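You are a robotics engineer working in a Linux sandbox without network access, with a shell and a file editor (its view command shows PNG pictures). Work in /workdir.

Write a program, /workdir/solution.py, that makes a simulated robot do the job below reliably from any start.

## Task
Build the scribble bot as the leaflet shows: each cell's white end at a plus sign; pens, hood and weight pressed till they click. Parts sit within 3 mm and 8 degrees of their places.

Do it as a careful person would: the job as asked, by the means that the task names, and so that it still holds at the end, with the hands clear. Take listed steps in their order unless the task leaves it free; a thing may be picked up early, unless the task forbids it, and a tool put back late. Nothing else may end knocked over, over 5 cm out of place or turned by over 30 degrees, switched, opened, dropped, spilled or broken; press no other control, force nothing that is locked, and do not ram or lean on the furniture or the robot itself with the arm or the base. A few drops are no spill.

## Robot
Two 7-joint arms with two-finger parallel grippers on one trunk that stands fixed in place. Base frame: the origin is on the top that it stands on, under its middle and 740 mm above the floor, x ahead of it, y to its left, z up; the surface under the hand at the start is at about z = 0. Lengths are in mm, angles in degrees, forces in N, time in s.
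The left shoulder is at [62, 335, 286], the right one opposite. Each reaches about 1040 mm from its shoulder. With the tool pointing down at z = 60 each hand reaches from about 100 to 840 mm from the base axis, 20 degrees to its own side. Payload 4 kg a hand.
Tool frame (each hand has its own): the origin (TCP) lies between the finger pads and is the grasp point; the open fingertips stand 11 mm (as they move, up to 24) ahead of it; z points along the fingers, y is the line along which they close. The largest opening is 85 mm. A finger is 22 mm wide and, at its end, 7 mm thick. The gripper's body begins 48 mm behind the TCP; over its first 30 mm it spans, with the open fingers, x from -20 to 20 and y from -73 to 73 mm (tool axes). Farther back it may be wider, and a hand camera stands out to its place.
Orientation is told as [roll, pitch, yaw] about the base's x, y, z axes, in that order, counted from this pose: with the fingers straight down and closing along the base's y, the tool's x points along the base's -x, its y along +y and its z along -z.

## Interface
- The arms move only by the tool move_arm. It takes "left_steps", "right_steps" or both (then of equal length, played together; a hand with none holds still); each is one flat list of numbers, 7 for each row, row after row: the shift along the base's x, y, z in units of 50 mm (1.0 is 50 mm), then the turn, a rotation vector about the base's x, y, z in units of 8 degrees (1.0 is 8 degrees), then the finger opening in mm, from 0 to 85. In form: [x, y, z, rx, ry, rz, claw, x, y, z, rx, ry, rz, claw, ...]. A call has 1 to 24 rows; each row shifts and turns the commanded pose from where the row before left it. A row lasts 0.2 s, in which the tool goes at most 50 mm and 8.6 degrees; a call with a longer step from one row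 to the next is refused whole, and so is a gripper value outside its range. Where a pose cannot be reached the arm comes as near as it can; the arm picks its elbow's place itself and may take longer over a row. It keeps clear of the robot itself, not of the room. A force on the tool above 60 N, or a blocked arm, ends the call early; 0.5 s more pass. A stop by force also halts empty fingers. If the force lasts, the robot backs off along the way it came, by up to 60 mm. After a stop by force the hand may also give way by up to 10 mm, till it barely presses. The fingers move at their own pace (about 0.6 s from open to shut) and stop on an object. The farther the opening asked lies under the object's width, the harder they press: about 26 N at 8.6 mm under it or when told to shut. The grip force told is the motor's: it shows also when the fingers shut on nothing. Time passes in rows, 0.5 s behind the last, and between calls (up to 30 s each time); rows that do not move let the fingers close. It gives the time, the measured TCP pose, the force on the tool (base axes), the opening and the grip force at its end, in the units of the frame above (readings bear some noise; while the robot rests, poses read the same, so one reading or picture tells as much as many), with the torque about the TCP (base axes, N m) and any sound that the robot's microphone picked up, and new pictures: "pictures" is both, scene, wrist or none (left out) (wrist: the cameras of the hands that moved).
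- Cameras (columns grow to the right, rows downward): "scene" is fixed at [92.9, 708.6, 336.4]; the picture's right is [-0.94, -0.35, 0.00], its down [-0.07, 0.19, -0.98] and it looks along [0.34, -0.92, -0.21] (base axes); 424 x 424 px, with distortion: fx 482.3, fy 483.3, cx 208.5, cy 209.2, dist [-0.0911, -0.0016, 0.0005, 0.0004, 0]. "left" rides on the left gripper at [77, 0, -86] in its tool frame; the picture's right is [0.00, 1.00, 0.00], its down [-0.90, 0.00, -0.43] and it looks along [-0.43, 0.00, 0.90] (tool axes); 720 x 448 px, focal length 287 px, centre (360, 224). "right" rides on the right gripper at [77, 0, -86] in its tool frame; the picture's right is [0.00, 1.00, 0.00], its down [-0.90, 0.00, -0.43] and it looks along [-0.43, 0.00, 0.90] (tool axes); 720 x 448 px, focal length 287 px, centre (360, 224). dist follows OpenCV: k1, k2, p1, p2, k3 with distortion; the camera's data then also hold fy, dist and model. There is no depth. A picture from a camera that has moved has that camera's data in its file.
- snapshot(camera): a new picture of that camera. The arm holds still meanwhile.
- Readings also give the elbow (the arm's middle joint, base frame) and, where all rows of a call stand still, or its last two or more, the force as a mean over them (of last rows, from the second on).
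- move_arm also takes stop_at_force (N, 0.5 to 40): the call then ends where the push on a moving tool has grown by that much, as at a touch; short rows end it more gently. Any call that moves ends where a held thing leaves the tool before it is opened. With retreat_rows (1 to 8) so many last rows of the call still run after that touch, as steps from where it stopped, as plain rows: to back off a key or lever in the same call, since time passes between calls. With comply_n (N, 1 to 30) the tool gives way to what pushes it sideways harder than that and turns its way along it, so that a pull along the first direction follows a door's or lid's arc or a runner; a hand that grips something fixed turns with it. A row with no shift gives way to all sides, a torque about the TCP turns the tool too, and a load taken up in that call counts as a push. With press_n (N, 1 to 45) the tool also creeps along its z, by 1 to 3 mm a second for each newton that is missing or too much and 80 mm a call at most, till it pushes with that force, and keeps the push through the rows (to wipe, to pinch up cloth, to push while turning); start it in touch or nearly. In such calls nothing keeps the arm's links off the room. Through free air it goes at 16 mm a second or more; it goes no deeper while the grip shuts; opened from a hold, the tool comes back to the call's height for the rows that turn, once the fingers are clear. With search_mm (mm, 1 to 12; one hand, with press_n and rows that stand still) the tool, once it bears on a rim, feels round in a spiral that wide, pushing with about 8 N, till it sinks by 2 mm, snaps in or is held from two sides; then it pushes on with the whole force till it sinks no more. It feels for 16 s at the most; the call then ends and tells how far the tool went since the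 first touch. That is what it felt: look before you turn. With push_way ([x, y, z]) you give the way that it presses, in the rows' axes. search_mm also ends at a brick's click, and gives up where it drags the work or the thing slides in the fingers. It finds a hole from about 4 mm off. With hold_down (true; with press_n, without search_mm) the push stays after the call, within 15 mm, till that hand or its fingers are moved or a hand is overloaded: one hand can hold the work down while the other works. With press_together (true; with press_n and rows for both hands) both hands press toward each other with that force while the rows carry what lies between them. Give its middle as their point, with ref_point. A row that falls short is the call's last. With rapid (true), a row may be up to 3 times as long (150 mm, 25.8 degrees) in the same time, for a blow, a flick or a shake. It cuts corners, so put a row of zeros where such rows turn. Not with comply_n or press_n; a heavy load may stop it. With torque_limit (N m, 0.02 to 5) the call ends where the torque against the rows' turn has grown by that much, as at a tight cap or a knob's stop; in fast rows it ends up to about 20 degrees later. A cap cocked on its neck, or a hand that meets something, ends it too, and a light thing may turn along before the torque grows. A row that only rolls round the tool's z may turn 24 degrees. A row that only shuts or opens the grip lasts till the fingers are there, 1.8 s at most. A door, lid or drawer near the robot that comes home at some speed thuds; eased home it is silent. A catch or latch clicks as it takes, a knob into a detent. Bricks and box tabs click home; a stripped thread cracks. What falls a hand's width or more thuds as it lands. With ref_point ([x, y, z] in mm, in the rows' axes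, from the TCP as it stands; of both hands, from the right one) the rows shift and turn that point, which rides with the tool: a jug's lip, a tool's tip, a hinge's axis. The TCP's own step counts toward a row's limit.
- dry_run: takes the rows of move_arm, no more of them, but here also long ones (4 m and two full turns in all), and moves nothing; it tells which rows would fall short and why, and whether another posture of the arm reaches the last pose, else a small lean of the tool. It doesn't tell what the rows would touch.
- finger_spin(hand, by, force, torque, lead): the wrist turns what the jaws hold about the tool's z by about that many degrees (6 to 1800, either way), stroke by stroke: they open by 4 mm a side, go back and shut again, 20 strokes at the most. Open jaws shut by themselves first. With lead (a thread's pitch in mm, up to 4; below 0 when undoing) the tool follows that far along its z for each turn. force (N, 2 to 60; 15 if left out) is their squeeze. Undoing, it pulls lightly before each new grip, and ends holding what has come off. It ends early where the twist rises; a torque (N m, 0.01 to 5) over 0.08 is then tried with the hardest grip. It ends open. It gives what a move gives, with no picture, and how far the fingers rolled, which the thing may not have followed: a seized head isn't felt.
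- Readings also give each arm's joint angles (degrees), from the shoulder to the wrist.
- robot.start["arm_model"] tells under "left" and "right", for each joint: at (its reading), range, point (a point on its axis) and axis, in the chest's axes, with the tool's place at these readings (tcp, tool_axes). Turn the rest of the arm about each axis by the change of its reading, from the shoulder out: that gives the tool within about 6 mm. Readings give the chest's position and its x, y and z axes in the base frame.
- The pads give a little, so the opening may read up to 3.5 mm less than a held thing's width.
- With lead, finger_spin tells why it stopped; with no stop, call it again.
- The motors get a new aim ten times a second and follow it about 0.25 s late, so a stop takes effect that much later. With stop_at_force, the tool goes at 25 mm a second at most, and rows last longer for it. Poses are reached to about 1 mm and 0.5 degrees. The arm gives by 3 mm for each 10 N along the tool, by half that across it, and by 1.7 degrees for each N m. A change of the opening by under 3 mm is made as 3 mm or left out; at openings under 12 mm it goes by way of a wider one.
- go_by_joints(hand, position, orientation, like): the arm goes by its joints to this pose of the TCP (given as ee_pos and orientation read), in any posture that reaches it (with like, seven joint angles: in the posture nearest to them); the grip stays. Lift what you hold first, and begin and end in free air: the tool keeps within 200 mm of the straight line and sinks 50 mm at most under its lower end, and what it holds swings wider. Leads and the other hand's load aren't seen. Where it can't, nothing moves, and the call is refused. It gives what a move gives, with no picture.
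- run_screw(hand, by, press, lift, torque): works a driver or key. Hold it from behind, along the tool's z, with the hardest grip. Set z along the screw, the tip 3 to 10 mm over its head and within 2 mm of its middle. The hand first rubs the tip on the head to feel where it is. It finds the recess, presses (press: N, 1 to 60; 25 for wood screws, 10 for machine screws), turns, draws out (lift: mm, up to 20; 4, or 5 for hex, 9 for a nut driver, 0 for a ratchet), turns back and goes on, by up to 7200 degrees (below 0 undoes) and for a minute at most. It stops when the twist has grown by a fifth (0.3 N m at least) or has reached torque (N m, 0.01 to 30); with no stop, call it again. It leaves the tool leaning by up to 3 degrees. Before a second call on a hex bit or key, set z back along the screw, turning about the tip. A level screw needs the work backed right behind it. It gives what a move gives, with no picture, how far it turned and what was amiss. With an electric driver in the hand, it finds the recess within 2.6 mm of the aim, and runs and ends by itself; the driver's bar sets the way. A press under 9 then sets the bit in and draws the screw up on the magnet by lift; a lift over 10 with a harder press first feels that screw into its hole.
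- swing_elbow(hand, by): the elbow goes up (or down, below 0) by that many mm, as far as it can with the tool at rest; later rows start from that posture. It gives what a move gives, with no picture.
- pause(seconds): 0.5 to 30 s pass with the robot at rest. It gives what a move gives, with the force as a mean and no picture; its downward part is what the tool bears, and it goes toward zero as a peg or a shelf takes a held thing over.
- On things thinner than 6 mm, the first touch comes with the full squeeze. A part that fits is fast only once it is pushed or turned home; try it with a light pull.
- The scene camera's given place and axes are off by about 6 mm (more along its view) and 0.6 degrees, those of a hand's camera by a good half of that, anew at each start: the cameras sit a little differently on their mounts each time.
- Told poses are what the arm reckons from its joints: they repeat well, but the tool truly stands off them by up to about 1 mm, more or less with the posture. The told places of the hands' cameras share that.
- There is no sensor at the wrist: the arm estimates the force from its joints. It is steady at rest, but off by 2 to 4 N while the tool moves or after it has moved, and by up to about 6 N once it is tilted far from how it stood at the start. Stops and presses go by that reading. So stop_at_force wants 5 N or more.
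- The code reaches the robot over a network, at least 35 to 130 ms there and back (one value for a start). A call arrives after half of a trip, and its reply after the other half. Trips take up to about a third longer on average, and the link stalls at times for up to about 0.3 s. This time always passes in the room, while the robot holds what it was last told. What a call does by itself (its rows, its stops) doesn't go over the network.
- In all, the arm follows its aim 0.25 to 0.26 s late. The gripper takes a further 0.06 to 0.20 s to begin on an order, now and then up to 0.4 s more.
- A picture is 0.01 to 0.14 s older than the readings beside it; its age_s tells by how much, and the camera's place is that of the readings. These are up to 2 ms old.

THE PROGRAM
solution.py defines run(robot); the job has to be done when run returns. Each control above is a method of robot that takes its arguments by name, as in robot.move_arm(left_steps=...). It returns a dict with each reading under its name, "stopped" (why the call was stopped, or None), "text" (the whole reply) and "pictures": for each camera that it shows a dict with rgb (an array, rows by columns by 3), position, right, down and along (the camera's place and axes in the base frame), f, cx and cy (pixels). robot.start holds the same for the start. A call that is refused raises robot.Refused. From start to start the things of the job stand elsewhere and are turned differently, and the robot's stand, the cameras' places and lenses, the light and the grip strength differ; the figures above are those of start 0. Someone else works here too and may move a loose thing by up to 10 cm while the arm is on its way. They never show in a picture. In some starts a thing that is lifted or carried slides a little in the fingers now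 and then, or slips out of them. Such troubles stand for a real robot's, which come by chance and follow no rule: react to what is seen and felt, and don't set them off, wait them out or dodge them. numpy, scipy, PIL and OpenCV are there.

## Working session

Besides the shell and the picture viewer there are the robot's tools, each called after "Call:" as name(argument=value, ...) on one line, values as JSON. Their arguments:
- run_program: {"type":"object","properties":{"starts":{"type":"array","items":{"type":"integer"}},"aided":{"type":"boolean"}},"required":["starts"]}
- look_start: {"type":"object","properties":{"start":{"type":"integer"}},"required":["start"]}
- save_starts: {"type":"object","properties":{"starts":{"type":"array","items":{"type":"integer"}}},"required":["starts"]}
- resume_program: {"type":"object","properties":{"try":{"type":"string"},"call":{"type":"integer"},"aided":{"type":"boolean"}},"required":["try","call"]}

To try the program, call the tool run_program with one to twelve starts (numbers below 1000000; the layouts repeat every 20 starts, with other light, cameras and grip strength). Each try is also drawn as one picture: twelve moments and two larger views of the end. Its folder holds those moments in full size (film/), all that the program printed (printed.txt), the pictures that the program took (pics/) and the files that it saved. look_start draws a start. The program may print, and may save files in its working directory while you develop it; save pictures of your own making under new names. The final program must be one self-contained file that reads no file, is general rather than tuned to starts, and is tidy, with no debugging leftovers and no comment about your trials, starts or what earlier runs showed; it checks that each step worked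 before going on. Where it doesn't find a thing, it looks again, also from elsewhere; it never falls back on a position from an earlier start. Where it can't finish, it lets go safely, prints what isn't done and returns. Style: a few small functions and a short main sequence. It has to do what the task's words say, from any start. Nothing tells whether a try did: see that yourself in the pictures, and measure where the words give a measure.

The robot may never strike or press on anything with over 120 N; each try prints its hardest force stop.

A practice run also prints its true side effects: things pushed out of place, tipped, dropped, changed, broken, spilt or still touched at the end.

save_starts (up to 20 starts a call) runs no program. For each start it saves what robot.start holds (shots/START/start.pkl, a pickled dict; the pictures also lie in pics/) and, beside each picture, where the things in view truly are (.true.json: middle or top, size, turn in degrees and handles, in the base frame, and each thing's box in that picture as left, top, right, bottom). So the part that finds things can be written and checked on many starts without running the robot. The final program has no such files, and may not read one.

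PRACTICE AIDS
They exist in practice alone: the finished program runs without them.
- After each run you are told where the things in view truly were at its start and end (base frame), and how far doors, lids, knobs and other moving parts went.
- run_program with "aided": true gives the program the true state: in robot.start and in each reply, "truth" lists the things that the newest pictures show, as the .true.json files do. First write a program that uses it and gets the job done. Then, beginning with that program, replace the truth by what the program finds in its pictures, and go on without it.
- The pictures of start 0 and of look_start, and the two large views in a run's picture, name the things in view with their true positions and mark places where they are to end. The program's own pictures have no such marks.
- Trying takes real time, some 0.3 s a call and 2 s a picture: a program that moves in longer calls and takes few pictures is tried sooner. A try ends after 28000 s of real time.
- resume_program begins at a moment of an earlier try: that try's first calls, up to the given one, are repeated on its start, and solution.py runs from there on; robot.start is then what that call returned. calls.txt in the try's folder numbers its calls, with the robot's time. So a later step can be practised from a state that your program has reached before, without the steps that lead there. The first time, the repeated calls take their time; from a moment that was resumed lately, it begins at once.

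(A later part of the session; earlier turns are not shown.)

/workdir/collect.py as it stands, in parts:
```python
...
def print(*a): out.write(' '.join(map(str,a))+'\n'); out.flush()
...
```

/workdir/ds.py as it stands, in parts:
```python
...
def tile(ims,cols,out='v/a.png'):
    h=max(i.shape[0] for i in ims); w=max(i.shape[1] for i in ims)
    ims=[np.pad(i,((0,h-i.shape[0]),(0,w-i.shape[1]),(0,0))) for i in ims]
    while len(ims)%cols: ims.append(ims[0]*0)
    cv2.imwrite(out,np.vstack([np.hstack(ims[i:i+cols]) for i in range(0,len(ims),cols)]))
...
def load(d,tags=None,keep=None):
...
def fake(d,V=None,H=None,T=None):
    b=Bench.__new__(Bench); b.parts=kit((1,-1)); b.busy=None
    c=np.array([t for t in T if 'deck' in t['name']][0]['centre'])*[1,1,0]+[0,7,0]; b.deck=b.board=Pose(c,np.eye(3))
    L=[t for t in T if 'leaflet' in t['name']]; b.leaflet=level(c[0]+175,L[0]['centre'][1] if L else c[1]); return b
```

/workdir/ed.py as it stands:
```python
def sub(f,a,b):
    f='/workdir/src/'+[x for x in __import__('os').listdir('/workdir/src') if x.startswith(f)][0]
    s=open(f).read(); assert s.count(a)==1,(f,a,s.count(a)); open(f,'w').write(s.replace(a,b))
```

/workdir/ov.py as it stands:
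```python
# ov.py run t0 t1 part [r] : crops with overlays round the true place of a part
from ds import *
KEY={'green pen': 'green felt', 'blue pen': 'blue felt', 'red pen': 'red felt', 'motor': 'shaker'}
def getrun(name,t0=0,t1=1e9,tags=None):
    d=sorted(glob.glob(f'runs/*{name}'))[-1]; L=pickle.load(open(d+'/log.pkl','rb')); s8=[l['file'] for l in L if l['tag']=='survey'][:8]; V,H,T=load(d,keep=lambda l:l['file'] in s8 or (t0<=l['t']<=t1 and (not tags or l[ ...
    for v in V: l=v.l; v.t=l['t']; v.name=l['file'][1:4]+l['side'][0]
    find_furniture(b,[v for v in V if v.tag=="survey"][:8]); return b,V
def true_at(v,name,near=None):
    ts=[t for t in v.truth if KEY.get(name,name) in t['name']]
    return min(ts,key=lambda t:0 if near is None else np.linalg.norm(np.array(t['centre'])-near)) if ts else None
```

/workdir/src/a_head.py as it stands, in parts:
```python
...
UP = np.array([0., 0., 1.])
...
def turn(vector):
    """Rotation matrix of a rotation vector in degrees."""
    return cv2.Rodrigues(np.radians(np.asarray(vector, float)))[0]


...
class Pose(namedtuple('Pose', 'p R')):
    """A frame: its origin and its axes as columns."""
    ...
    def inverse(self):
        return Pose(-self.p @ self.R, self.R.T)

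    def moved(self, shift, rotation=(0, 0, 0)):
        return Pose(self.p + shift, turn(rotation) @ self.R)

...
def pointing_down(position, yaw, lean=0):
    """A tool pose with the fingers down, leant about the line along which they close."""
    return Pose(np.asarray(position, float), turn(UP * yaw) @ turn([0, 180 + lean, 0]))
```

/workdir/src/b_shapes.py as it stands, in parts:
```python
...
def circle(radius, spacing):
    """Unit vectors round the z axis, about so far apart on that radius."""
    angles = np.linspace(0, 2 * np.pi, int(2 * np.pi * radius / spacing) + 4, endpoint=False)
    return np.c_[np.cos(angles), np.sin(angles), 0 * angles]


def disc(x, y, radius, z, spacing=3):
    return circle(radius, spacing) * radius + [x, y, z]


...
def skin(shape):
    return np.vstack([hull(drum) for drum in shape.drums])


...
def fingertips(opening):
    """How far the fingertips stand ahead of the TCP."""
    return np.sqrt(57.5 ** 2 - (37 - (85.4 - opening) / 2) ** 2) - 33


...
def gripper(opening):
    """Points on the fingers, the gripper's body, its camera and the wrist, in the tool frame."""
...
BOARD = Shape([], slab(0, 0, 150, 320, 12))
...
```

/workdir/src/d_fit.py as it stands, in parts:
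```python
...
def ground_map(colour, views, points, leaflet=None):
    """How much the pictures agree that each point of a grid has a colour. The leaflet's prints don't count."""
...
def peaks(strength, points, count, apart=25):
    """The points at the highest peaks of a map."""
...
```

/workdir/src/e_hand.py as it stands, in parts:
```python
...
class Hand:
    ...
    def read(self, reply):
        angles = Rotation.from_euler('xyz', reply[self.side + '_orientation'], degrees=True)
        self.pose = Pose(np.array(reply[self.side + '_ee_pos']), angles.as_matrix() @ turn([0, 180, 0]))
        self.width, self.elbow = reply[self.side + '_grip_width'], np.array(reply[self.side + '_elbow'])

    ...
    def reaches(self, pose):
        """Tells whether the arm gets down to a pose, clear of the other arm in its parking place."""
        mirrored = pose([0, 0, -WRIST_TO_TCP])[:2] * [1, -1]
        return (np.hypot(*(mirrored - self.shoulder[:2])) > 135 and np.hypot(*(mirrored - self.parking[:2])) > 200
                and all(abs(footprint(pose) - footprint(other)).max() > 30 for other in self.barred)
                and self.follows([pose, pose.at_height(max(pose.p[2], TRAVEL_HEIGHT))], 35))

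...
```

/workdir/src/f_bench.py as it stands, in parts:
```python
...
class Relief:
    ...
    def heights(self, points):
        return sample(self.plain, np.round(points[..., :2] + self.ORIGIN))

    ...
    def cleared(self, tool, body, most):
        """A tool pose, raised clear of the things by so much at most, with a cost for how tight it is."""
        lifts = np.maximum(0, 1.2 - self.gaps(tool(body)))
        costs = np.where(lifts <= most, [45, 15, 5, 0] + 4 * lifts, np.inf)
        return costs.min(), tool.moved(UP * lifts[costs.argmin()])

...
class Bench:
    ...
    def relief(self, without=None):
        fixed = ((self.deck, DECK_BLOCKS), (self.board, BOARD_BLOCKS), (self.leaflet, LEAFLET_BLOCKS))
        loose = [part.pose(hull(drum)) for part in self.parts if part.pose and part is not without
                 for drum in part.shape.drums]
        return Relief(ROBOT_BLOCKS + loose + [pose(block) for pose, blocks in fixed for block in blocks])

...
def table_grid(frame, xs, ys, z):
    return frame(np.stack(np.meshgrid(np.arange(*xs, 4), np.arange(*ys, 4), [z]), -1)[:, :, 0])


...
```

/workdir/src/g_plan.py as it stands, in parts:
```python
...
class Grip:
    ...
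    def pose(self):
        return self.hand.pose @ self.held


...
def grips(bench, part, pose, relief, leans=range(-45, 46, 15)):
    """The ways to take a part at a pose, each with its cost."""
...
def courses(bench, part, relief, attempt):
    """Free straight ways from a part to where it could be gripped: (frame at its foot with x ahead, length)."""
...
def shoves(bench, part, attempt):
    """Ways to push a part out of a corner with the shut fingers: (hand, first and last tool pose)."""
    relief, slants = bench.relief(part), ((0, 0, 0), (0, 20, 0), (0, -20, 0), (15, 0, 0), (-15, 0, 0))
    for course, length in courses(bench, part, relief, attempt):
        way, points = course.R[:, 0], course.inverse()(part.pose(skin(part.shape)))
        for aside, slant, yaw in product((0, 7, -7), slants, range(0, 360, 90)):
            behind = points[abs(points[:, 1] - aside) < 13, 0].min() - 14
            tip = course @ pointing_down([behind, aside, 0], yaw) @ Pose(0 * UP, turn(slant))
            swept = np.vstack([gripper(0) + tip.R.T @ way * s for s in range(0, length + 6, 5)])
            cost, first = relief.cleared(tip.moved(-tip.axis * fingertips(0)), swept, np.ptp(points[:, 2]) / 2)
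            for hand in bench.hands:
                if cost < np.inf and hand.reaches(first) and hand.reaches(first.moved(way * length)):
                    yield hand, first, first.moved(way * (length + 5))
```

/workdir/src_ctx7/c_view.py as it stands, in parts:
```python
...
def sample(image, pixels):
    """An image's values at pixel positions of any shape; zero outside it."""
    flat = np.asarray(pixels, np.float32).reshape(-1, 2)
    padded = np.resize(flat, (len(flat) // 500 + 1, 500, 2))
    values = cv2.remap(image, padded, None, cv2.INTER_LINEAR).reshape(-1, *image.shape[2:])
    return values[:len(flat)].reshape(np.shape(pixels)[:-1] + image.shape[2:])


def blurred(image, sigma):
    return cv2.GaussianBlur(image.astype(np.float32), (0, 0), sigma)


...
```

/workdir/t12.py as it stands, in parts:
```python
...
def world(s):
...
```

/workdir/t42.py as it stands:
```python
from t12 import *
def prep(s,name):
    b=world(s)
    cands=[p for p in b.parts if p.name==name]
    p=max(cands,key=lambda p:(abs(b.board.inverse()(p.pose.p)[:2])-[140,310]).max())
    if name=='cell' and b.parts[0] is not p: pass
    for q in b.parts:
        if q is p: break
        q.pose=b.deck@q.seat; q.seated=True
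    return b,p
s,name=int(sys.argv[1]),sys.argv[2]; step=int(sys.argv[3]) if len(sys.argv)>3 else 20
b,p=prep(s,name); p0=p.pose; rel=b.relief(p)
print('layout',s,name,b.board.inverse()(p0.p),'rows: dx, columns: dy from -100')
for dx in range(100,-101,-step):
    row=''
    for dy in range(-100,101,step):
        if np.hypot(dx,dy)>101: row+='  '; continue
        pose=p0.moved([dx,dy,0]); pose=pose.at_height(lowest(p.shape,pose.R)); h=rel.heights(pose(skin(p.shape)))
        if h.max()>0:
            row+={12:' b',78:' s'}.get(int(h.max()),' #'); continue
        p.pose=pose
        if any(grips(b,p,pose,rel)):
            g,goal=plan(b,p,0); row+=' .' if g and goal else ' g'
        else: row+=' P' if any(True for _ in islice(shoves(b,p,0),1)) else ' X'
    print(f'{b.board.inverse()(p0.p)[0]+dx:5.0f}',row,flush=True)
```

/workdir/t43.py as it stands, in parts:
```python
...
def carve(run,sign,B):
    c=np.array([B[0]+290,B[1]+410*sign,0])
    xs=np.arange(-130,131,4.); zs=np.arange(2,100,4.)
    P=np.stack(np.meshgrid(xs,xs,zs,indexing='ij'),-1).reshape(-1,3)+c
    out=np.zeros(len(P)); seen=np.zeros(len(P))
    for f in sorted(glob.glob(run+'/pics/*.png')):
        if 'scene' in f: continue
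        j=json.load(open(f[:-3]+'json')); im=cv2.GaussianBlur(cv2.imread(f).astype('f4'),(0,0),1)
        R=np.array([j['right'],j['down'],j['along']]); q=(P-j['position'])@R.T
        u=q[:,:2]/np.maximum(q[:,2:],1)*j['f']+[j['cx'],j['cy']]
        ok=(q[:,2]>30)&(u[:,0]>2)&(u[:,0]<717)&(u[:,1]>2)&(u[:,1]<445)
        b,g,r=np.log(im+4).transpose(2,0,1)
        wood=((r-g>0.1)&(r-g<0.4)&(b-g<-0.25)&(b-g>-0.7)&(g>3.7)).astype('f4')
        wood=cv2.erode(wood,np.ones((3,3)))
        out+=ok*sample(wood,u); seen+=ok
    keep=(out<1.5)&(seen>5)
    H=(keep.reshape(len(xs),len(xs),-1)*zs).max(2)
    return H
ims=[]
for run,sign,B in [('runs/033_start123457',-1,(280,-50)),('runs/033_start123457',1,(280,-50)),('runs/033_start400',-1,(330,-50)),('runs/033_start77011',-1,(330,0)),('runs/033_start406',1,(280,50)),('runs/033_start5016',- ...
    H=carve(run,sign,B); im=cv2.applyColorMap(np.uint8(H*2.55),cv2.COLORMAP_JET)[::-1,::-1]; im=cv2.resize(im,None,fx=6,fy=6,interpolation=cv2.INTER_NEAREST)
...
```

View /tmp/m2.png

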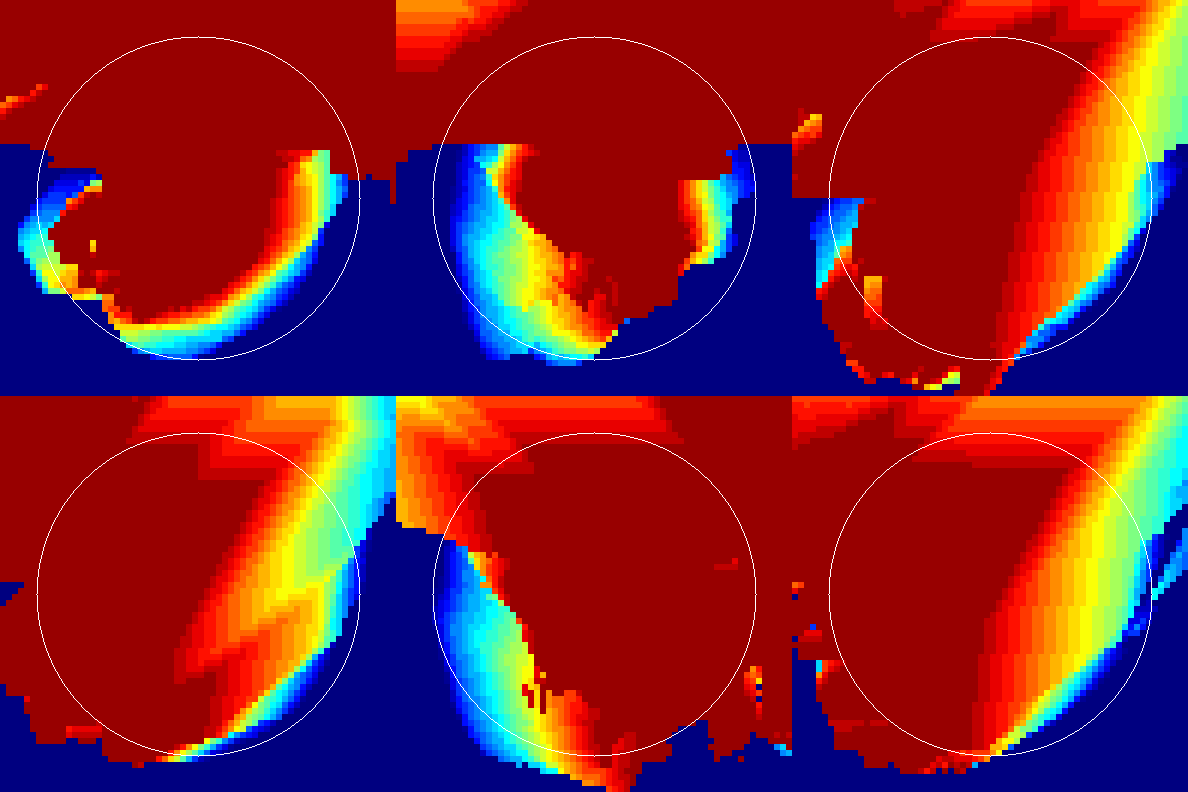

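View /tmp/m3.png

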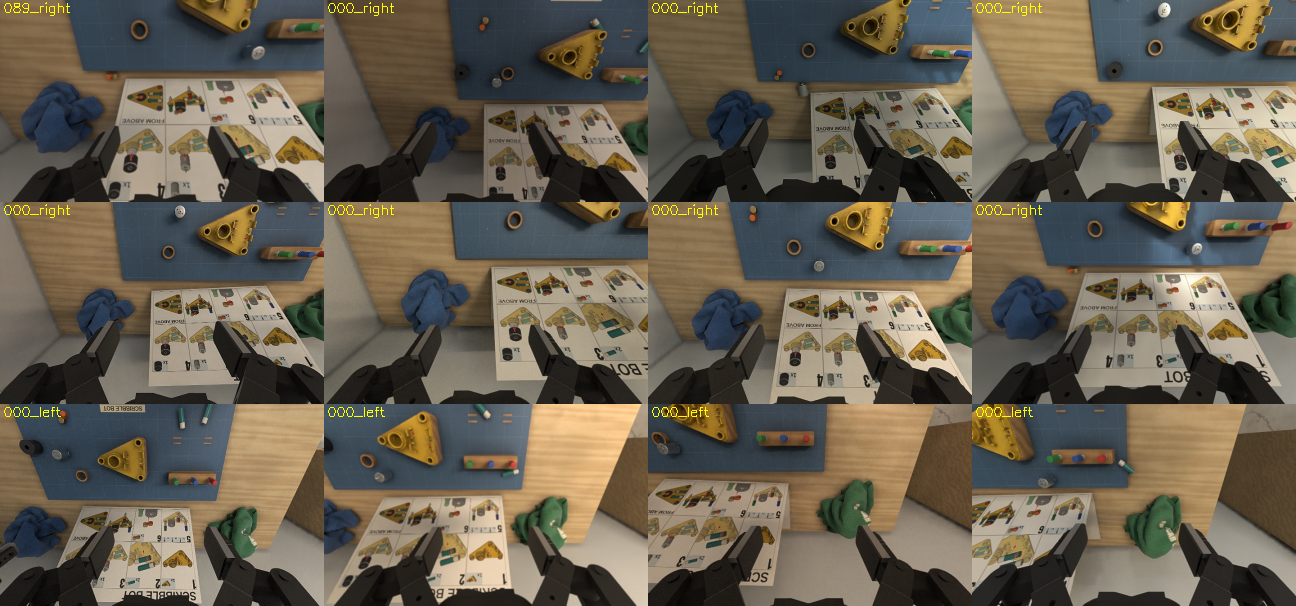

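```bash
cd /workdir && cat > t44.py <<'E'
from t12 import *
def sweep(run,sign,B):
    c=np.array([B[0]+290,B[1]+410*sign,0])
    xs=np.arange(-130,131,1.); zs=np.arange(0,90,2.)
    G=np.stack(np.meshgrid(xs,xs,[0],indexing='ij'),-1)[:,:,0]+c
    V=[]
    for f in sorted(glob.glob(run+'/pics/*.png')):
        if 'scene' in f: continue
        j=json.load(open(f[:-3]+'json')); R=np.array([j['right'],j['down'],j['along']]); q=(c+UP*30-j['position'])@R.T
        u=q[:2]/max(q[2],1)*j['f']+[j['cx'],j['cy']]
        if 50<q[2]<450 and -40<u[0]<760 and -40<u[1]<330: V.append((q[2],f,j,R))
    V=sorted(V,key=lambda v:v[0])[:14]; print(run,len(V))
    ims=[np.log(cv2.GaussianBlur(cv2.imread(f).astype('f4'),(0,0),.7).mean(2)+8) for _,f,_,_ in V]
    cols=[cv2.imread(f).astype('f4') for _,f,_,_ in V]
    S=[]
    for z in zs:
        A=[]
        for (_,f,j,R),im in zip(V,ims):
            q=(G+UP*z-j['position'])@R.T; u=q[...,:2]/np.maximum(q[...,2:],1)*j['f']+[j['cx'],j['cy']]
            a=sample(im,u); ok=(u[...,0]>4)&(u[...,0]<715)&(u[...,1]>4)&(u[...,1]<300)
            a=a-blurred(a,5); a=a/np.sqrt(blurred(a*a,5)+.02**2); A.append(a*ok)
        A=np.array(A); S.append(blurred((A.sum(0)**2-(A**2).sum(0)),4))
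    return zs[np.argmax(S,0)],np.max(S,0)
ims=[]
for run,sign,B in [('runs/033_start123457',-1,(280,-50)),('runs/033_start77011',-1,(330,0)),('runs/033_start123457',1,(280,-50))]:
    H,Q=sweep(run,sign,B); im=cv2.applyColorMap(np.uint8(H*2.8),cv2.COLORMAP_JET); im=(im*(Q>np.percentile(Q,25))[...,None])[::-1,::-1]; im=cv2.resize(im.astype('u1'),None,fx=1.6,fy=1.6,interpolation=cv2.INTER_NEAREST)
    for r in (108,85,60): cv2.circle(im,(209,209),int(r*1.6),(255,255,255),1)
    ims.append(im)
bar=cv2.applyColorMap(np.uint8(np.tile(np.linspace(0,90,ims[0].shape[1])*2.8,(30,1))),cv2.COLORMAP_JET)
for z in range(0,90,10): cv2.putText(bar,str(z),(int(z/90*bar.shape[1]),20),0,.5,(0,0,0),1)
tile(ims+[bar],3,'/tmp/m2.png')
E
python t44.py
```

```text
runs/033_start123457 13
runs/033_start77011 6
runs/033_start123457 12
```

View /tmp/m2.png

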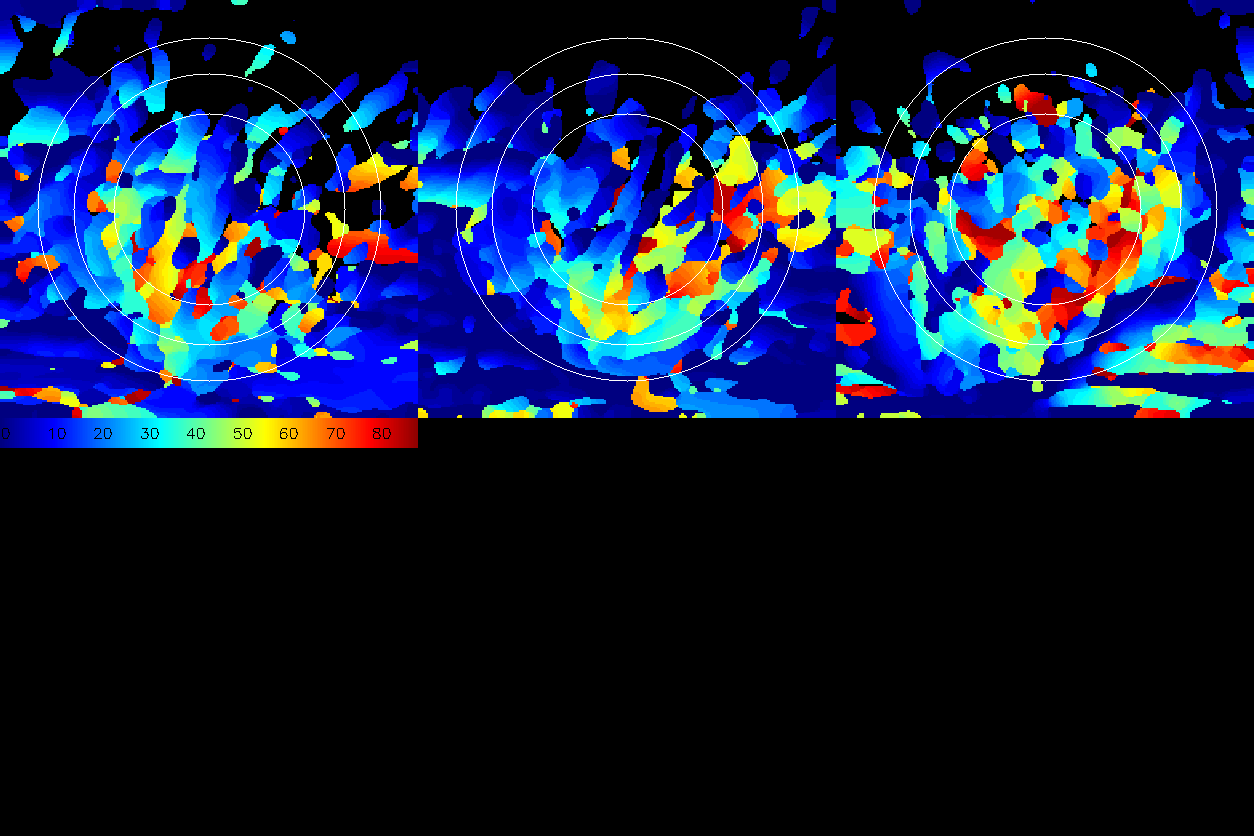

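```bash
cd /workdir && cp -r src src_032 && python - <<'E'
from ed import sub
sub('b',"""                + [disc(290, y, 108, 78) for y in (-410, 410)]  # the shirts
""","""                + [disc(290, y, *heap) for y in (-410, 410) for heap in ((108, 38), (88, 58), (70, 78))]  # the shirts
""")
E
cat ed.py; (timeout 560 python t42.py 17 weight 10 > /tmp/a17.txt; ) ; cat /tmp/a17.txt
```

```text
def sub(f,a,b):
    f='/workdir/src/'+[x for x in __import__('os').listdir('/workdir/src') if x.startswith(f)][0]
    s=open(f).read(); assert s.count(a)==1,(f,a,s.count(a)); open(f,'w').write(s.replace(a,b))
layout 17 weight [ 166. -248.    7.] rows: dx, columns: dy from -100
  266                    P X X                  
  256              . . . P P X X # #            
  246          # # . . . P P X X # # # #        
  236        # # # . . . P P X X # # # # #      
  226      # # # . . . . P . . X # # # # # #    
  216      # # . . . . . . . . . # # # # # #    
  206    # # P . . . . . . . . . # # # # # # #  
  196    # P . . . . . . . . . . # # # # # # #  
```

```bash
cd /workdir && python - <<'E'
from ed import sub
sub('g',"""    relief, slants = bench.relief(part), ((0, 0, 0), (0, 20, 0), (0, -20, 0), (15, 0, 0), (-15, 0, 0))
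    for course, length in courses(bench, part, relief, attempt):
        way, points = course.R[:, 0], course.inverse()(part.pose(skin(part.shape)))
        for aside, slant, yaw in product((0, 7, -7), slants, range(0, 360, 90)):
            behind = points[abs(points[:, 1] - aside) < 13, 0].min() - 14
            tip = course @ pointing_down([behind, aside, 0], yaw) @ Pose(0 * UP, turn(slant))
            swept = np.vstack([gripper(0) + tip.R.T @ way * s for s in range(0, length + 6, 5)])
            cost, first = relief.cleared(tip.moved(-tip.axis * fingertips(0)), swept, np.ptp(points[:, 2]) / 2)
            for hand in bench.hands:
                if cost < np.inf and hand.reaches(first) and hand.reaches(first.moved(way * length)):
                    yield hand, first, first.moved(way * (length + 5))
""","""    relief, slants = bench.relief(part), sorted(product((0, 15, -15, 30, -30), (0, 20, -20), [0]), key=np.linalg.norm)
    for course, length in courses(bench, part, relief, attempt):
        way, points = course.R[:, 0], course.inverse()(part.pose(skin(part.shape)))
        for slant, aside, yaw in product(slants, (0, 7, -7), range(0, 360, 90)):
            behind = points[abs(points[:, 1] - aside) < 13, 0].min() - 14
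            tip = course @ pointing_down([behind, aside, 0], yaw) @ Pose(0 * UP, turn(slant))
            tool, lift = tip.moved(-tip.axis * fingertips(0)), np.ptp(points[:, 2]) / 2
            if relief.cleared(tool, gripper(0), lift)[0] < np.inf:
                swept = np.vstack([gripper(0) + tip.R.T @ way * s for s in range(0, length + 6, 5)])
                cost, first = relief.cleared(tool, swept, lift)
                for hand in bench.hands:
                    if cost < np.inf and hand.reaches(first) and hand.reaches(first.moved(way * length)):
                        yield hand, first, first.moved(way * (length + 5))
""")
E
cat > t45.py <<'E'
from t12 import *
s,name=17,'weight'
b=world(s); p=b.parts[-1]
for q in b.parts[:-1]: q.pose=b.deck@q.seat; q.seated=True
p0=p.pose
for x,y in [(256,-239),(256,-229),(266,-239),(236,-229),(280,-245)]:
    p.pose=Pose(b.board([x,y,p0.p[2]]),p0.R); t=time.time(); rel=b.relief(p)
    n=len(list(grips(b,p,p.pose,rel))); r=next(shoves(b,p,0),None)
    print(x,y,'grips',n,r and (r[0].side,b.board.inverse()(r[1].p),r[1].axis,r[1].R[:,0],r[2].p-r[1].p),'%.1fs'%(time.time()-t),flush=True)
E
timeout 500 python t45.py
```

```text
256 -239 grips 0 ('right', array([ 275.63, -242.84,   28.64]), array([ 0.17,  0.39, -0.91]), array([0.84, 0.43, 0.34]), array([-73.61, -42.5 ,   0.  ])) 0.6s
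256 -229 grips 0 ('right', array([ 276.74, -241.11,   28.9 ]), array([-0.  ,  0.5 , -0.87]), array([ 1., -0., -0.]), array([-85.,   0.,   0.])) 0.5s
266 -239 grips 0 None 0.8s
236 -229 grips 0 ('right', array([ 256.74, -241.11,   29.66]), array([-0.  ,  0.5 , -0.87]), array([ 1., -0., -0.]), array([-45.,   0.,   0.])) 0.4s
280 -245 grips 0 None 0.8s
```

```bash
cd /workdir && (for a in "17 weight" "15 cell" "10 weight"; do timeout 180 python t42.py $a 20; done > /tmp/a17.txt; ) & (cd /workdir; for a in "7 hood" "9 hood" "11 motor"; do timeout 180 python t42.py $a 20; done > /tmp/a11.txt) ; wait; cat /tmp/a17.txt /tmp/a11.txt
```

```text
layout 17 weight [ 166. -248.    7.] rows: dx, columns: dy from -100
  266            P          
  246      # . . P X # #    
  226    # # . . . P # # #  
  206    # . . . . . # # #  
layout 15 cell [-238.  141.    7.] rows: dx, columns: dy from -100
 -138            b          
 -158      b b b b b b b    
 -178    . . . . . . . . .  
 -198    . . . . . . . . .  
 -218    . . . . . . . . .  
 -238  . . . . . . . . . . .
 -258    # # # # . . . . .  
 -278    # # # # # # . . .  
 -298    # # # # # # # . .  
 -318      # # # # # # P    
 -338            #          
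layout 10 weight [-166. -160.    7.] rows: dx, columns: dy from -100
  -66            b          
  -86      b b b b b b b    
 -106    b b b b b b b b b  
 -126    b b b b b b b b b  
 -146    b b b b b b b b b  
 -166  . . . . . . . . . . .
layout 7 hood [-185. -195.   20.] rows: dx, columns: dy from -100
  -85            b          
 -105      b b b b b b b    
 -125    b b b b b b b b b  
 -145    b b b b b b b b b  
 -165    b b b b b b b b b  
 -185  . . . . . . . . . . .
layout 9 hood [-186. -203.   20.] rows: dx, columns: dy from -100
  -86            b          
 -106      b b b b b b #    
 -126    b b b b b b b # #  
 -146    b b b b b b b # #  
 -166    b b b b b b b b b  
 -186  . . . . . . . . . . .
layout 11 motor [ 181.84 -180.32   14.  ] rows: dx, columns: dy from -100
  282            #          
  262      . . . # # # #    
  242    . . . . # # # # #  
  222    . . . . # # # # #  
  202    . . . . # # # # #  
  182  . . . . . . # # # # #
  162    b b b b b b b b b  
  142    # # b b b b b b b  
  122    # # # b b b b b b  
  102      # b b b b b b    
   82            #          
```

```bash
cd /workdir && sed -e "s/else: row+=' P' if.*/else: row+=' X'/" -e "s/g,goal=plan(b,p,0); row+=.*/row+=' .'/" t42.py > t46.py && (for a in "17 weight" "10 weight"; do timeout 280 python t46.py $a 20; done > /tmp/a17.txt; ) & (cd /workdir; sleep 1; for a in "7 hood" "9 hood" "16 hood"; do timeout 180 python t46.py $a 20; done > /tmp/a11.txt) ; wait; cat /tmp/a17.txt /tmp/a11.txt
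```

```text
layout 17 weight [ 166. -248.    7.] rows: dx, columns: dy from -100
  266            X          
  246      # . . X X # #    
  226    # # . . . X # # #  
  206    # . . . . . # # #  
  186    . . . . . . # # #  
  166  . . . . . . . . . . .
  146    b b b b b b b b b  
  126    b b b b b b b b b  
  106    b b b b b b b b b  
   86      b b b b b b b    
   66            b          
layout 10 weight [-166. -160.    7.] rows: dx, columns: dy from -100
  -66            b          
  -86      b b b b b b b    
 -106    b b b b b b b b b  
 -126    b b b b b b b b b  
 -146    b b b b b b b b b  
 -166  . . . . . . . . . . .
 -186    . . . . . . . . .  
 -206    . . . . . . . . .  
 -226    . . . . . . . . .  
 -246      . . . . . . .    
 -266            .          
layout 7 hood [-185. -195.   20.] rows: dx, columns: dy from -100
  -85            b          
 -105      b b b b b b b    
 -125    b b b b b b b b b  
 -145    b b b b b b b b b  
 -165    b b b b b b b b b  
 -185  . . . . . . . . . . .
 -205    . . . . . . . . .  
 -225    . . . . . . . . .  
 -245    . . . . . . . . .  
 -265      . . . . . . .    
 -285            .          
layout 9 hood [-186. -203.   20.] rows: dx, columns: dy from -100
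  -86            b          
 -106      b b b b b b #    
 -126    b b b b b b b # #  
 -146    b b b b b b b # #  
 -166    b b b b b b b b b  
 -186  . . . . . . . . . . .
 -206    . . . . . . . . .  
 -226    # . . . . . . . .  
 -246    # X . . . . . . .  
 -266      # X . . . . .    
 -286            .          
layout 16 hood [  84. -336.   23.] rows: dx, columns: dy from -100
  184            #          
  164      # # . b b b b    
  144    . . . . b b b b b  
  124    . . . . b b b b b  
  104    . . . . b b b b b  
   84  . . . . . b b b b b b
   64    . . . . b b b b b  
   44    . . . . b b b b b  
   24    . . . . b b b b b  
    4      . . . b b b b    
  -16            b          
```

```bash
cd /workdir && python - <<'E'
from ed import sub
sub('f',"(-300, 240), (-460, 460), z) for z in","(-340, 340), (-460, 460), z) for z in")
E
ls runs/*/log.pkl | awk -F/ '{print $2}' | tr '\n' ' '; cat > t47.py <<'E'
from ds import *
def ranks(b,part,views,xs):
    patch, relief = part.shape.drums[0], b.relief(part)
    layers = np.array([table_grid(b.board, xs, (-460, 460), z) for z in (10, 30, 52, 75, 95, 118)])
    ground = relief.heights(layers[0])
    props = cv2.dilate(ground * (ground < 125), np.ones((15, 15)))
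    borne = (layers[..., 2] > ground - 4) & (layers[..., 2] < props + 55)
    colour = ground_map(patch.colour, views, layers, b.leaflet) * borne
    strength = np.array([blurred(layer, patch.radius / 7) - blurred(layer, patch.radius / 2 + 2) for layer in colour])
    return [(b.board.inverse()(p), strength[(layers==p).all(-1)][0]) for p in peaks(strength, layers, 4)]
for d in sys.argv[1:]:
    V,H,T=load(d,keep=lambda l:l['t']<330 and l['tag'] in('survey',))
    V=V[:8]
    if not any('deck' in t['name'] for t in T): continue
    b=fake(d,V,H,T); out=[]
    for p in b.parts[1:]:
        r=ranks(b,p,V,(-340,340))
        far=[f'{k}:({q[0]:.0f},{q[1]:.0f},{q[2]:.0f}){s:.2f}' for k,(q,s) in enumerate(r) if q[0]>190 or q[0]<-260]
        if far: out.append(f'{p.name}[top {r[0][1]:.2f}] '+' '.join(far))
    print(d[5:],len(V),' | '.join(out),flush=True)
E
timeout 560 python t47.py $(ls -d runs/023* runs/025*)
```

```text
007_start11 007_start7 008_start15 008_start5 008_start7 009_start25 010_start23 010_start29 010_start30 010_start31 010_start33 010_start34 010_start36 010_start37 012_start1 013_start1 014_start10 014_start11 014_start2 014_start7 015_start11 015_start14 015_start16 015_start17 015_start2 015_start7 016_start12 016_start13 016_start3 016_start8 018_start40 018_start44 018_start45 018_start46 018_start49 018_start55 018_start58 018_start59 019_start11 019_start12 019_start13 019_start2 019_start3 019_start8 022_start11 022_start12 022_start13 022_start2 022_start7 022_start8 023_start61 023_start62 023_start63 023_start67 023_start68 023_start70 023_start71 023_start72 023_start73 023_start74 023_start76 023_start77 024_start1 024_start12 024_start3 024_start8 025_start10 025_start14 025_start15 025_start5 025_start76 025_start77 030_start115 030_start13 030_start45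 030_start58 030_start63 031_start45 031_start58 031_start61 023_start61 8 motor[top 0.65] 1:(336,316,95)0.57 2:(336,-320,95)0.57 3:(252,-232,118)0.55 | hood[top 0.60] 1:(-316,80,10)0.38 3:(336,-348,75)0.26 | green pen[top 0.73] 1:(236,332,52)0.60 3:(208,192,118)0.57 | blue pen[top 0.73] 1:(248,-304,30)0.48 2:(228,-328,118)0.44 3:(196,-200,118)0.43
023_start62 8 motor[top 0.64] 1:(336,316,95)0.56 2:(252,-228,118)0.56 3:(328,-324,118)0.54 | hood[top 0.57] 1:(336,-320,95)0.55 2:(304,-328,118)0.42 3:(328,-344,95)0.34 | green pen[top 0.70] 2:(204,192,118)0.49 | blue pen[top 0.70] 1:(248,-304,30)0.56 2:(200,-192,118)0.53 3:(224,-332,118)0.48
023_start63 8 motor[top 0.65] 1:(336,-344,95)0.51 2:(336,-312,95)0.51 3:(320,456,118)0.48 | hood[top 0.53] 2:(336,-292,75)0.23 | green pen[top 0.68] 2:(276,312,52)0.48 3:(220,320,95)0.48 | blue pen[top 0.71] 1:(264,-300,10)0.51 2:(236,-308,30)0.45 3:(208,-320,95)0.41
023_start67 8 motor[top 0.63] 1:(336,316,95)0.58 2:(256,-244,118)0.54 3:(336,-460,118)0.54 | hood[top 0.53] 3:(244,-240,75)0.18 | green pen[top 0.73] 2:(240,328,52)0.48 | blue pen[top 0.73] 1:(212,-216,118)0.49 2:(256,-320,52)0.47 3:(228,-332,118)0.46
023_start68 8 motor[top 0.62] 1:(336,316,95)0.57 2:(336,-328,95)0.57 3:(308,-328,118)0.53 | hood[top 0.60] 2:(328,-312,95)0.40 3:(-320,80,10)0.39 | green pen[top 0.71] 1:(236,328,52)0.56 2:(216,208,118)0.55 | blue pen[top 0.73] 1:(248,-304,30)0.39 2:(252,-332,75)0.36 3:(244,-432,118)0.33
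023_start70 8 motor[top 0.66] 1:(336,316,95)0.57 2:(336,-324,95)0.56 3:(308,-328,118)0.55 | hood[top 0.59] 1:(-316,84,10)0.40 | green pen[top 0.72] 1:(200,260,118)0.56 3:(236,332,52)0.47 | blue pen[top 0.69] 1:(248,-304,30)0.43 3:(224,-332,118)0.41
023_start71 8 motor[top 0.65] 1:(336,316,95)0.57 2:(308,-328,118)0.56 3:(336,-316,95)0.55 | hood[top 0.55] 1:(-320,80,10)0.36 2:(296,-160,52)0.29 3:(252,-160,75)0.28 | green pen[top 0.71] 2:(204,268,118)0.55 3:(236,328,52)0.53 | blue pen[top 0.74] 1:(248,-304,30)0.53 2:(224,-328,118)0.43 3:(192,-376,52)0.41
023_start72 8 motor[top 0.68] 1:(-300,-80,52)0.56 2:(336,316,95)0.56 3:(336,-312,95)0.55 | hood[top 0.49] 1:(328,-328,95)0.43 2:(300,-332,118)0.36 3:(320,-304,95)0.28 | green pen[top 0.68] 3:(236,332,52)0.44 | blue pen[top 0.71] 1:(256,-328,75)0.33 2:(264,-300,10)0.30 3:(240,-308,95)0.21
023_start73 8 motor[top 0.65] 1:(336,316,95)0.57 2:(336,-320,95)0.57 3:(252,-228,118)0.56 | hood[top 0.58] 1:(-320,80,10)0.39 | green pen[top 0.71] 1:(208,192,118)0.59 3:(236,328,52)0.53 | blue pen[top 0.71] 1:(264,-300,10)0.45 3:(240,-308,30)0.42
023_start74 8 motor[top 0.57] 0:(252,-232,118)0.57 1:(336,-316,95)0.56 2:(336,316,95)0.56 | hood[top 0.60] 1:(336,-308,75)0.36 3:(336,-336,75)0.32 | green pen[top 0.72] 1:(204,192,118)0.55 3:(236,332,52)0.47 | blue pen[top 0.72] 1:(260,-300,10)0.43 2:(228,-328,118)0.37
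023_start76 8 motor[top 0.63] 1:(316,-460,118)0.54 2:(316,456,118)0.49 3:(336,440,118)0.47 | green pen[top 0.65] 2:(236,328,52)0.49 | blue pen[top 0.72] 1:(288,-436,118)0.46 2:(260,-320,52)0.45 3:(228,-328,118)0.42
023_start77 8 motor[top 0.66] 2:(336,328,95)0.57 3:(252,-224,118)0.56 | hood[top 0.58] 1:(328,-320,95)0.45 2:(300,-328,118)0.35 | green pen[top 0.71] 1:(208,192,118)0.58 3:(236,332,52)0.52 | blue pen[top 0.72] 1:(252,-328,75)0.42 2:(224,-328,118)0.40
025_start10 8 motor[top 0.65] 1:(336,312,95)0.56 2:(308,-328,118)0.55 3:(-304,-80,52)0.54 | hood[top 0.58] 3:(-316,80,10)0.26 | green pen[top 0.66] 1:(200,256,118)0.60 3:(236,328,52)0.53 | blue pen[top 0.71] 1:(252,-304,10)0.43 2:(228,-328,118)0.42 3:(192,-376,52)0.40
025_start14 8 motor[top 0.58] 2:(336,316,95)0.56 3:(252,-232,118)0.55 | hood[top 0.53] 1:(324,-328,95)0.35 2:(296,-332,118)0.31 | green pen[top 0.70] 2:(204,192,118)0.47 3:(224,324,95)0.46 | blue pen[top 0.72] 1:(244,-304,30)0.48 2:(224,-332,118)0.48 3:(248,-440,118)0.46
025_start15 8 motor[top 0.65] 1:(336,316,95)0.57 2:(308,-328,118)0.56 3:(336,-316,95)0.54 | green pen[top 0.73] 1:(276,312,52)0.53 2:(252,456,75)0.46 3:(236,332,52)0.46 | blue pen[top 0.73] 1:(252,-332,75)0.41 2:(248,-304,30)0.39 3:(224,-332,118)0.38
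025_start5 8 motor[top 0.64] 1:(308,-460,118)0.53 2:(336,-460,118)0.51 3:(252,-208,75)0.50 | green pen[top 0.71] 2:(212,204,118)0.53 3:(212,432,118)0.46 | blue pen[top 0.70] 1:(224,-332,118)0.48 2:(284,-436,118)0.45 3:(252,-320,52)0.45
025_start76 8 motor[top 0.62] 1:(316,-460,118)0.54 2:(316,456,118)0.49 3:(336,440,118)0.47 | green pen[top 0.68] 3:(236,328,52)0.47 | blue pen[top 0.72] 1:(288,-436,118)0.46 2:(228,-328,118)0.45 3:(260,-320,52)0.45
025_start77 8 motor[top 0.66] 2:(336,328,95)0.56 3:(252,-224,118)0.56 | hood[top 0.59] 1:(328,-320,95)0.45 3:(300,-328,118)0.35 | green pen[top 0.72] 1:(208,192,118)0.58 2:(236,332,52)0.56 | blue pen[top 0.72] 1:(224,-332,118)0.39 2:(252,-328,75)0.38
```

```bash
cd /workdir && python - <<'E'
from ed import sub
sub('f',"""    props = cv2.dilate(ground * (ground < 125), np.ones((15, 15)))
    borne = (layers[..., 2] > ground - 4) & (layers[..., 2] < props + 55)
""","""    on_board = (abs(bench.board.inverse()(layers[0])) < BOARD.corners.max(0)).all(-1)
    props = cv2.dilate(ground * on_board, np.ones((15, 15)))
    borne = (layers[..., 2] > ground - 4) & (layers[..., 2] < props + 45)
""")
s=open('t47.py').read()
s=s.replace("""    props = cv2.dilate(ground * (ground < 125), np.ones((15, 15)))
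    borne = (layers[..., 2] > ground - 4) & (layers[..., 2] < props + 55)
""","""    on_board = (abs(b.board.inverse()(layers[0])) < BOARD.corners.max(0)).all(-1)
    props = cv2.dilate(ground * on_board, np.ones((15, 15)))
    borne = (layers[..., 2] > ground - 4) & (layers[..., 2] < props + 45)
""")
open('t47.py','w').write(s)
E
timeout 560 python t47.py $(ls -d runs/023* runs/025*)
```

```text
023_start61 8 motor[top 0.65] 3:(-300,88,30)0.35 | hood[top 0.60] 1:(-316,80,10)0.38 | green pen[top 0.73] 3:(252,304,30)0.25 | blue pen[top 0.73] 1:(248,-304,30)0.48 2:(272,-296,10)0.35 3:(224,-312,30)0.22
023_start62 8 motor[top 0.64] 2:(336,-220,30)0.32 3:(308,-220,30)0.26 | hood[top 0.57] 1:(-328,80,10)0.33 | green pen[top 0.70] 3:(248,304,30)0.25 | blue pen[top 0.70] 1:(248,-304,30)0.56 2:(272,-296,10)0.37 3:(224,-312,30)0.25
023_start63 8 blue pen[top 0.71] 1:(264,-300,10)0.51 2:(236,-308,30)0.45
023_start67 8 green pen[top 0.73] 2:(248,304,30)0.38 | blue pen[top 0.73] 1:(244,-304,30)0.38 2:(268,-296,10)0.32
023_start68 8 motor[top 0.62] 3:(-304,88,30)0.29 | hood[top 0.60] 2:(-320,80,10)0.39 | green pen[top 0.71] 3:(248,304,30)0.31 | blue pen[top 0.73] 1:(248,-304,30)0.39 2:(272,-296,10)0.23 3:(224,-316,30)0.20
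023_start70 8 motor[top 0.66] 3:(252,-172,30)0.23 | hood[top 0.59] 1:(-316,84,10)0.40 | green pen[top 0.72] 3:(248,308,30)0.15 | blue pen[top 0.69] 1:(248,-304,30)0.43 2:(272,-296,10)0.22 3:(224,-316,30)0.20
023_start71 8 hood[top 0.55] 1:(-320,80,10)0.36 | blue pen[top 0.74] 1:(248,-304,30)0.53 2:(272,-296,10)0.36 3:(224,-312,30)0.27
023_start72 8 hood[top 0.49] 1:(-316,80,10)0.27 | green pen[top 0.68] 3:(248,304,30)0.22 | blue pen[top 0.71] 1:(264,-300,10)0.30
023_start73 8 motor[top 0.65] 1:(-304,88,30)0.42 2:(-312,112,10)0.39 | hood[top 0.58] 1:(-320,80,10)0.39 | green pen[top 0.71] 3:(252,304,30)0.29 | blue pen[top 0.71] 1:(264,-300,10)0.45 2:(240,-308,30)0.42
023_start74 8 motor[top 0.54] 2:(-300,-36,10)0.51 3:(-288,-60,30)0.49 | green pen[top 0.72] 3:(248,304,30)0.30 | blue pen[top 0.72] 1:(260,-300,10)0.43 2:(236,-308,30)0.35
023_start76 8 green pen[top 0.65] 3:(248,304,30)0.29 | blue pen[top 0.72] 1:(248,-304,30)0.36 2:(272,-296,10)0.20 3:(224,-312,30)0.18
023_start77 8 motor[top 0.66] 3:(-300,-36,30)0.47 | green pen[top 0.71] 3:(248,304,30)0.31 | blue pen[top 0.72] 1:(244,-304,30)0.34 2:(268,-296,10)0.22
025_start10 8 motor[top 0.65] 2:(232,-172,30)0.26 | hood[top 0.58] 3:(-316,80,10)0.26 | green pen[top 0.66] 3:(248,304,30)0.18 | blue pen[top 0.71] 1:(252,-304,10)0.43 2:(228,-312,30)0.33 3:(276,-296,10)0.21
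025_start14 8 green pen[top 0.70] 3:(248,304,30)0.28 | blue pen[top 0.72] 1:(244,-304,30)0.48 2:(268,-296,10)0.37 3:(224,-320,30)0.21
025_start15 8 motor[top 0.65] 1:(240,-164,30)0.37 2:(268,-164,30)0.34 3:(336,-164,30)0.34 | green pen[top 0.73] 3:(248,304,30)0.18 | blue pen[top 0.73] 1:(248,-304,30)0.39 2:(224,-316,30)0.20 3:(272,-296,10)0.16
025_start5 8 motor[top 0.64] 3:(312,-204,30)0.33 | green pen[top 0.71] 2:(248,304,30)0.42 | blue pen[top 0.70] 1:(244,-304,30)0.42 2:(268,-296,10)0.30
025_start76 8 green pen[top 0.68] 3:(248,304,30)0.28 | blue pen[top 0.72] 1:(244,-304,30)0.37 2:(268,-296,10)0.31
025_start77 8 motor[top 0.66] 3:(-300,-36,30)0.46 | green pen[top 0.72] 3:(248,304,30)0.31 | blue pen[top 0.72] 1:(244,-304,30)0.32 2:(268,-296,10)0.22
```

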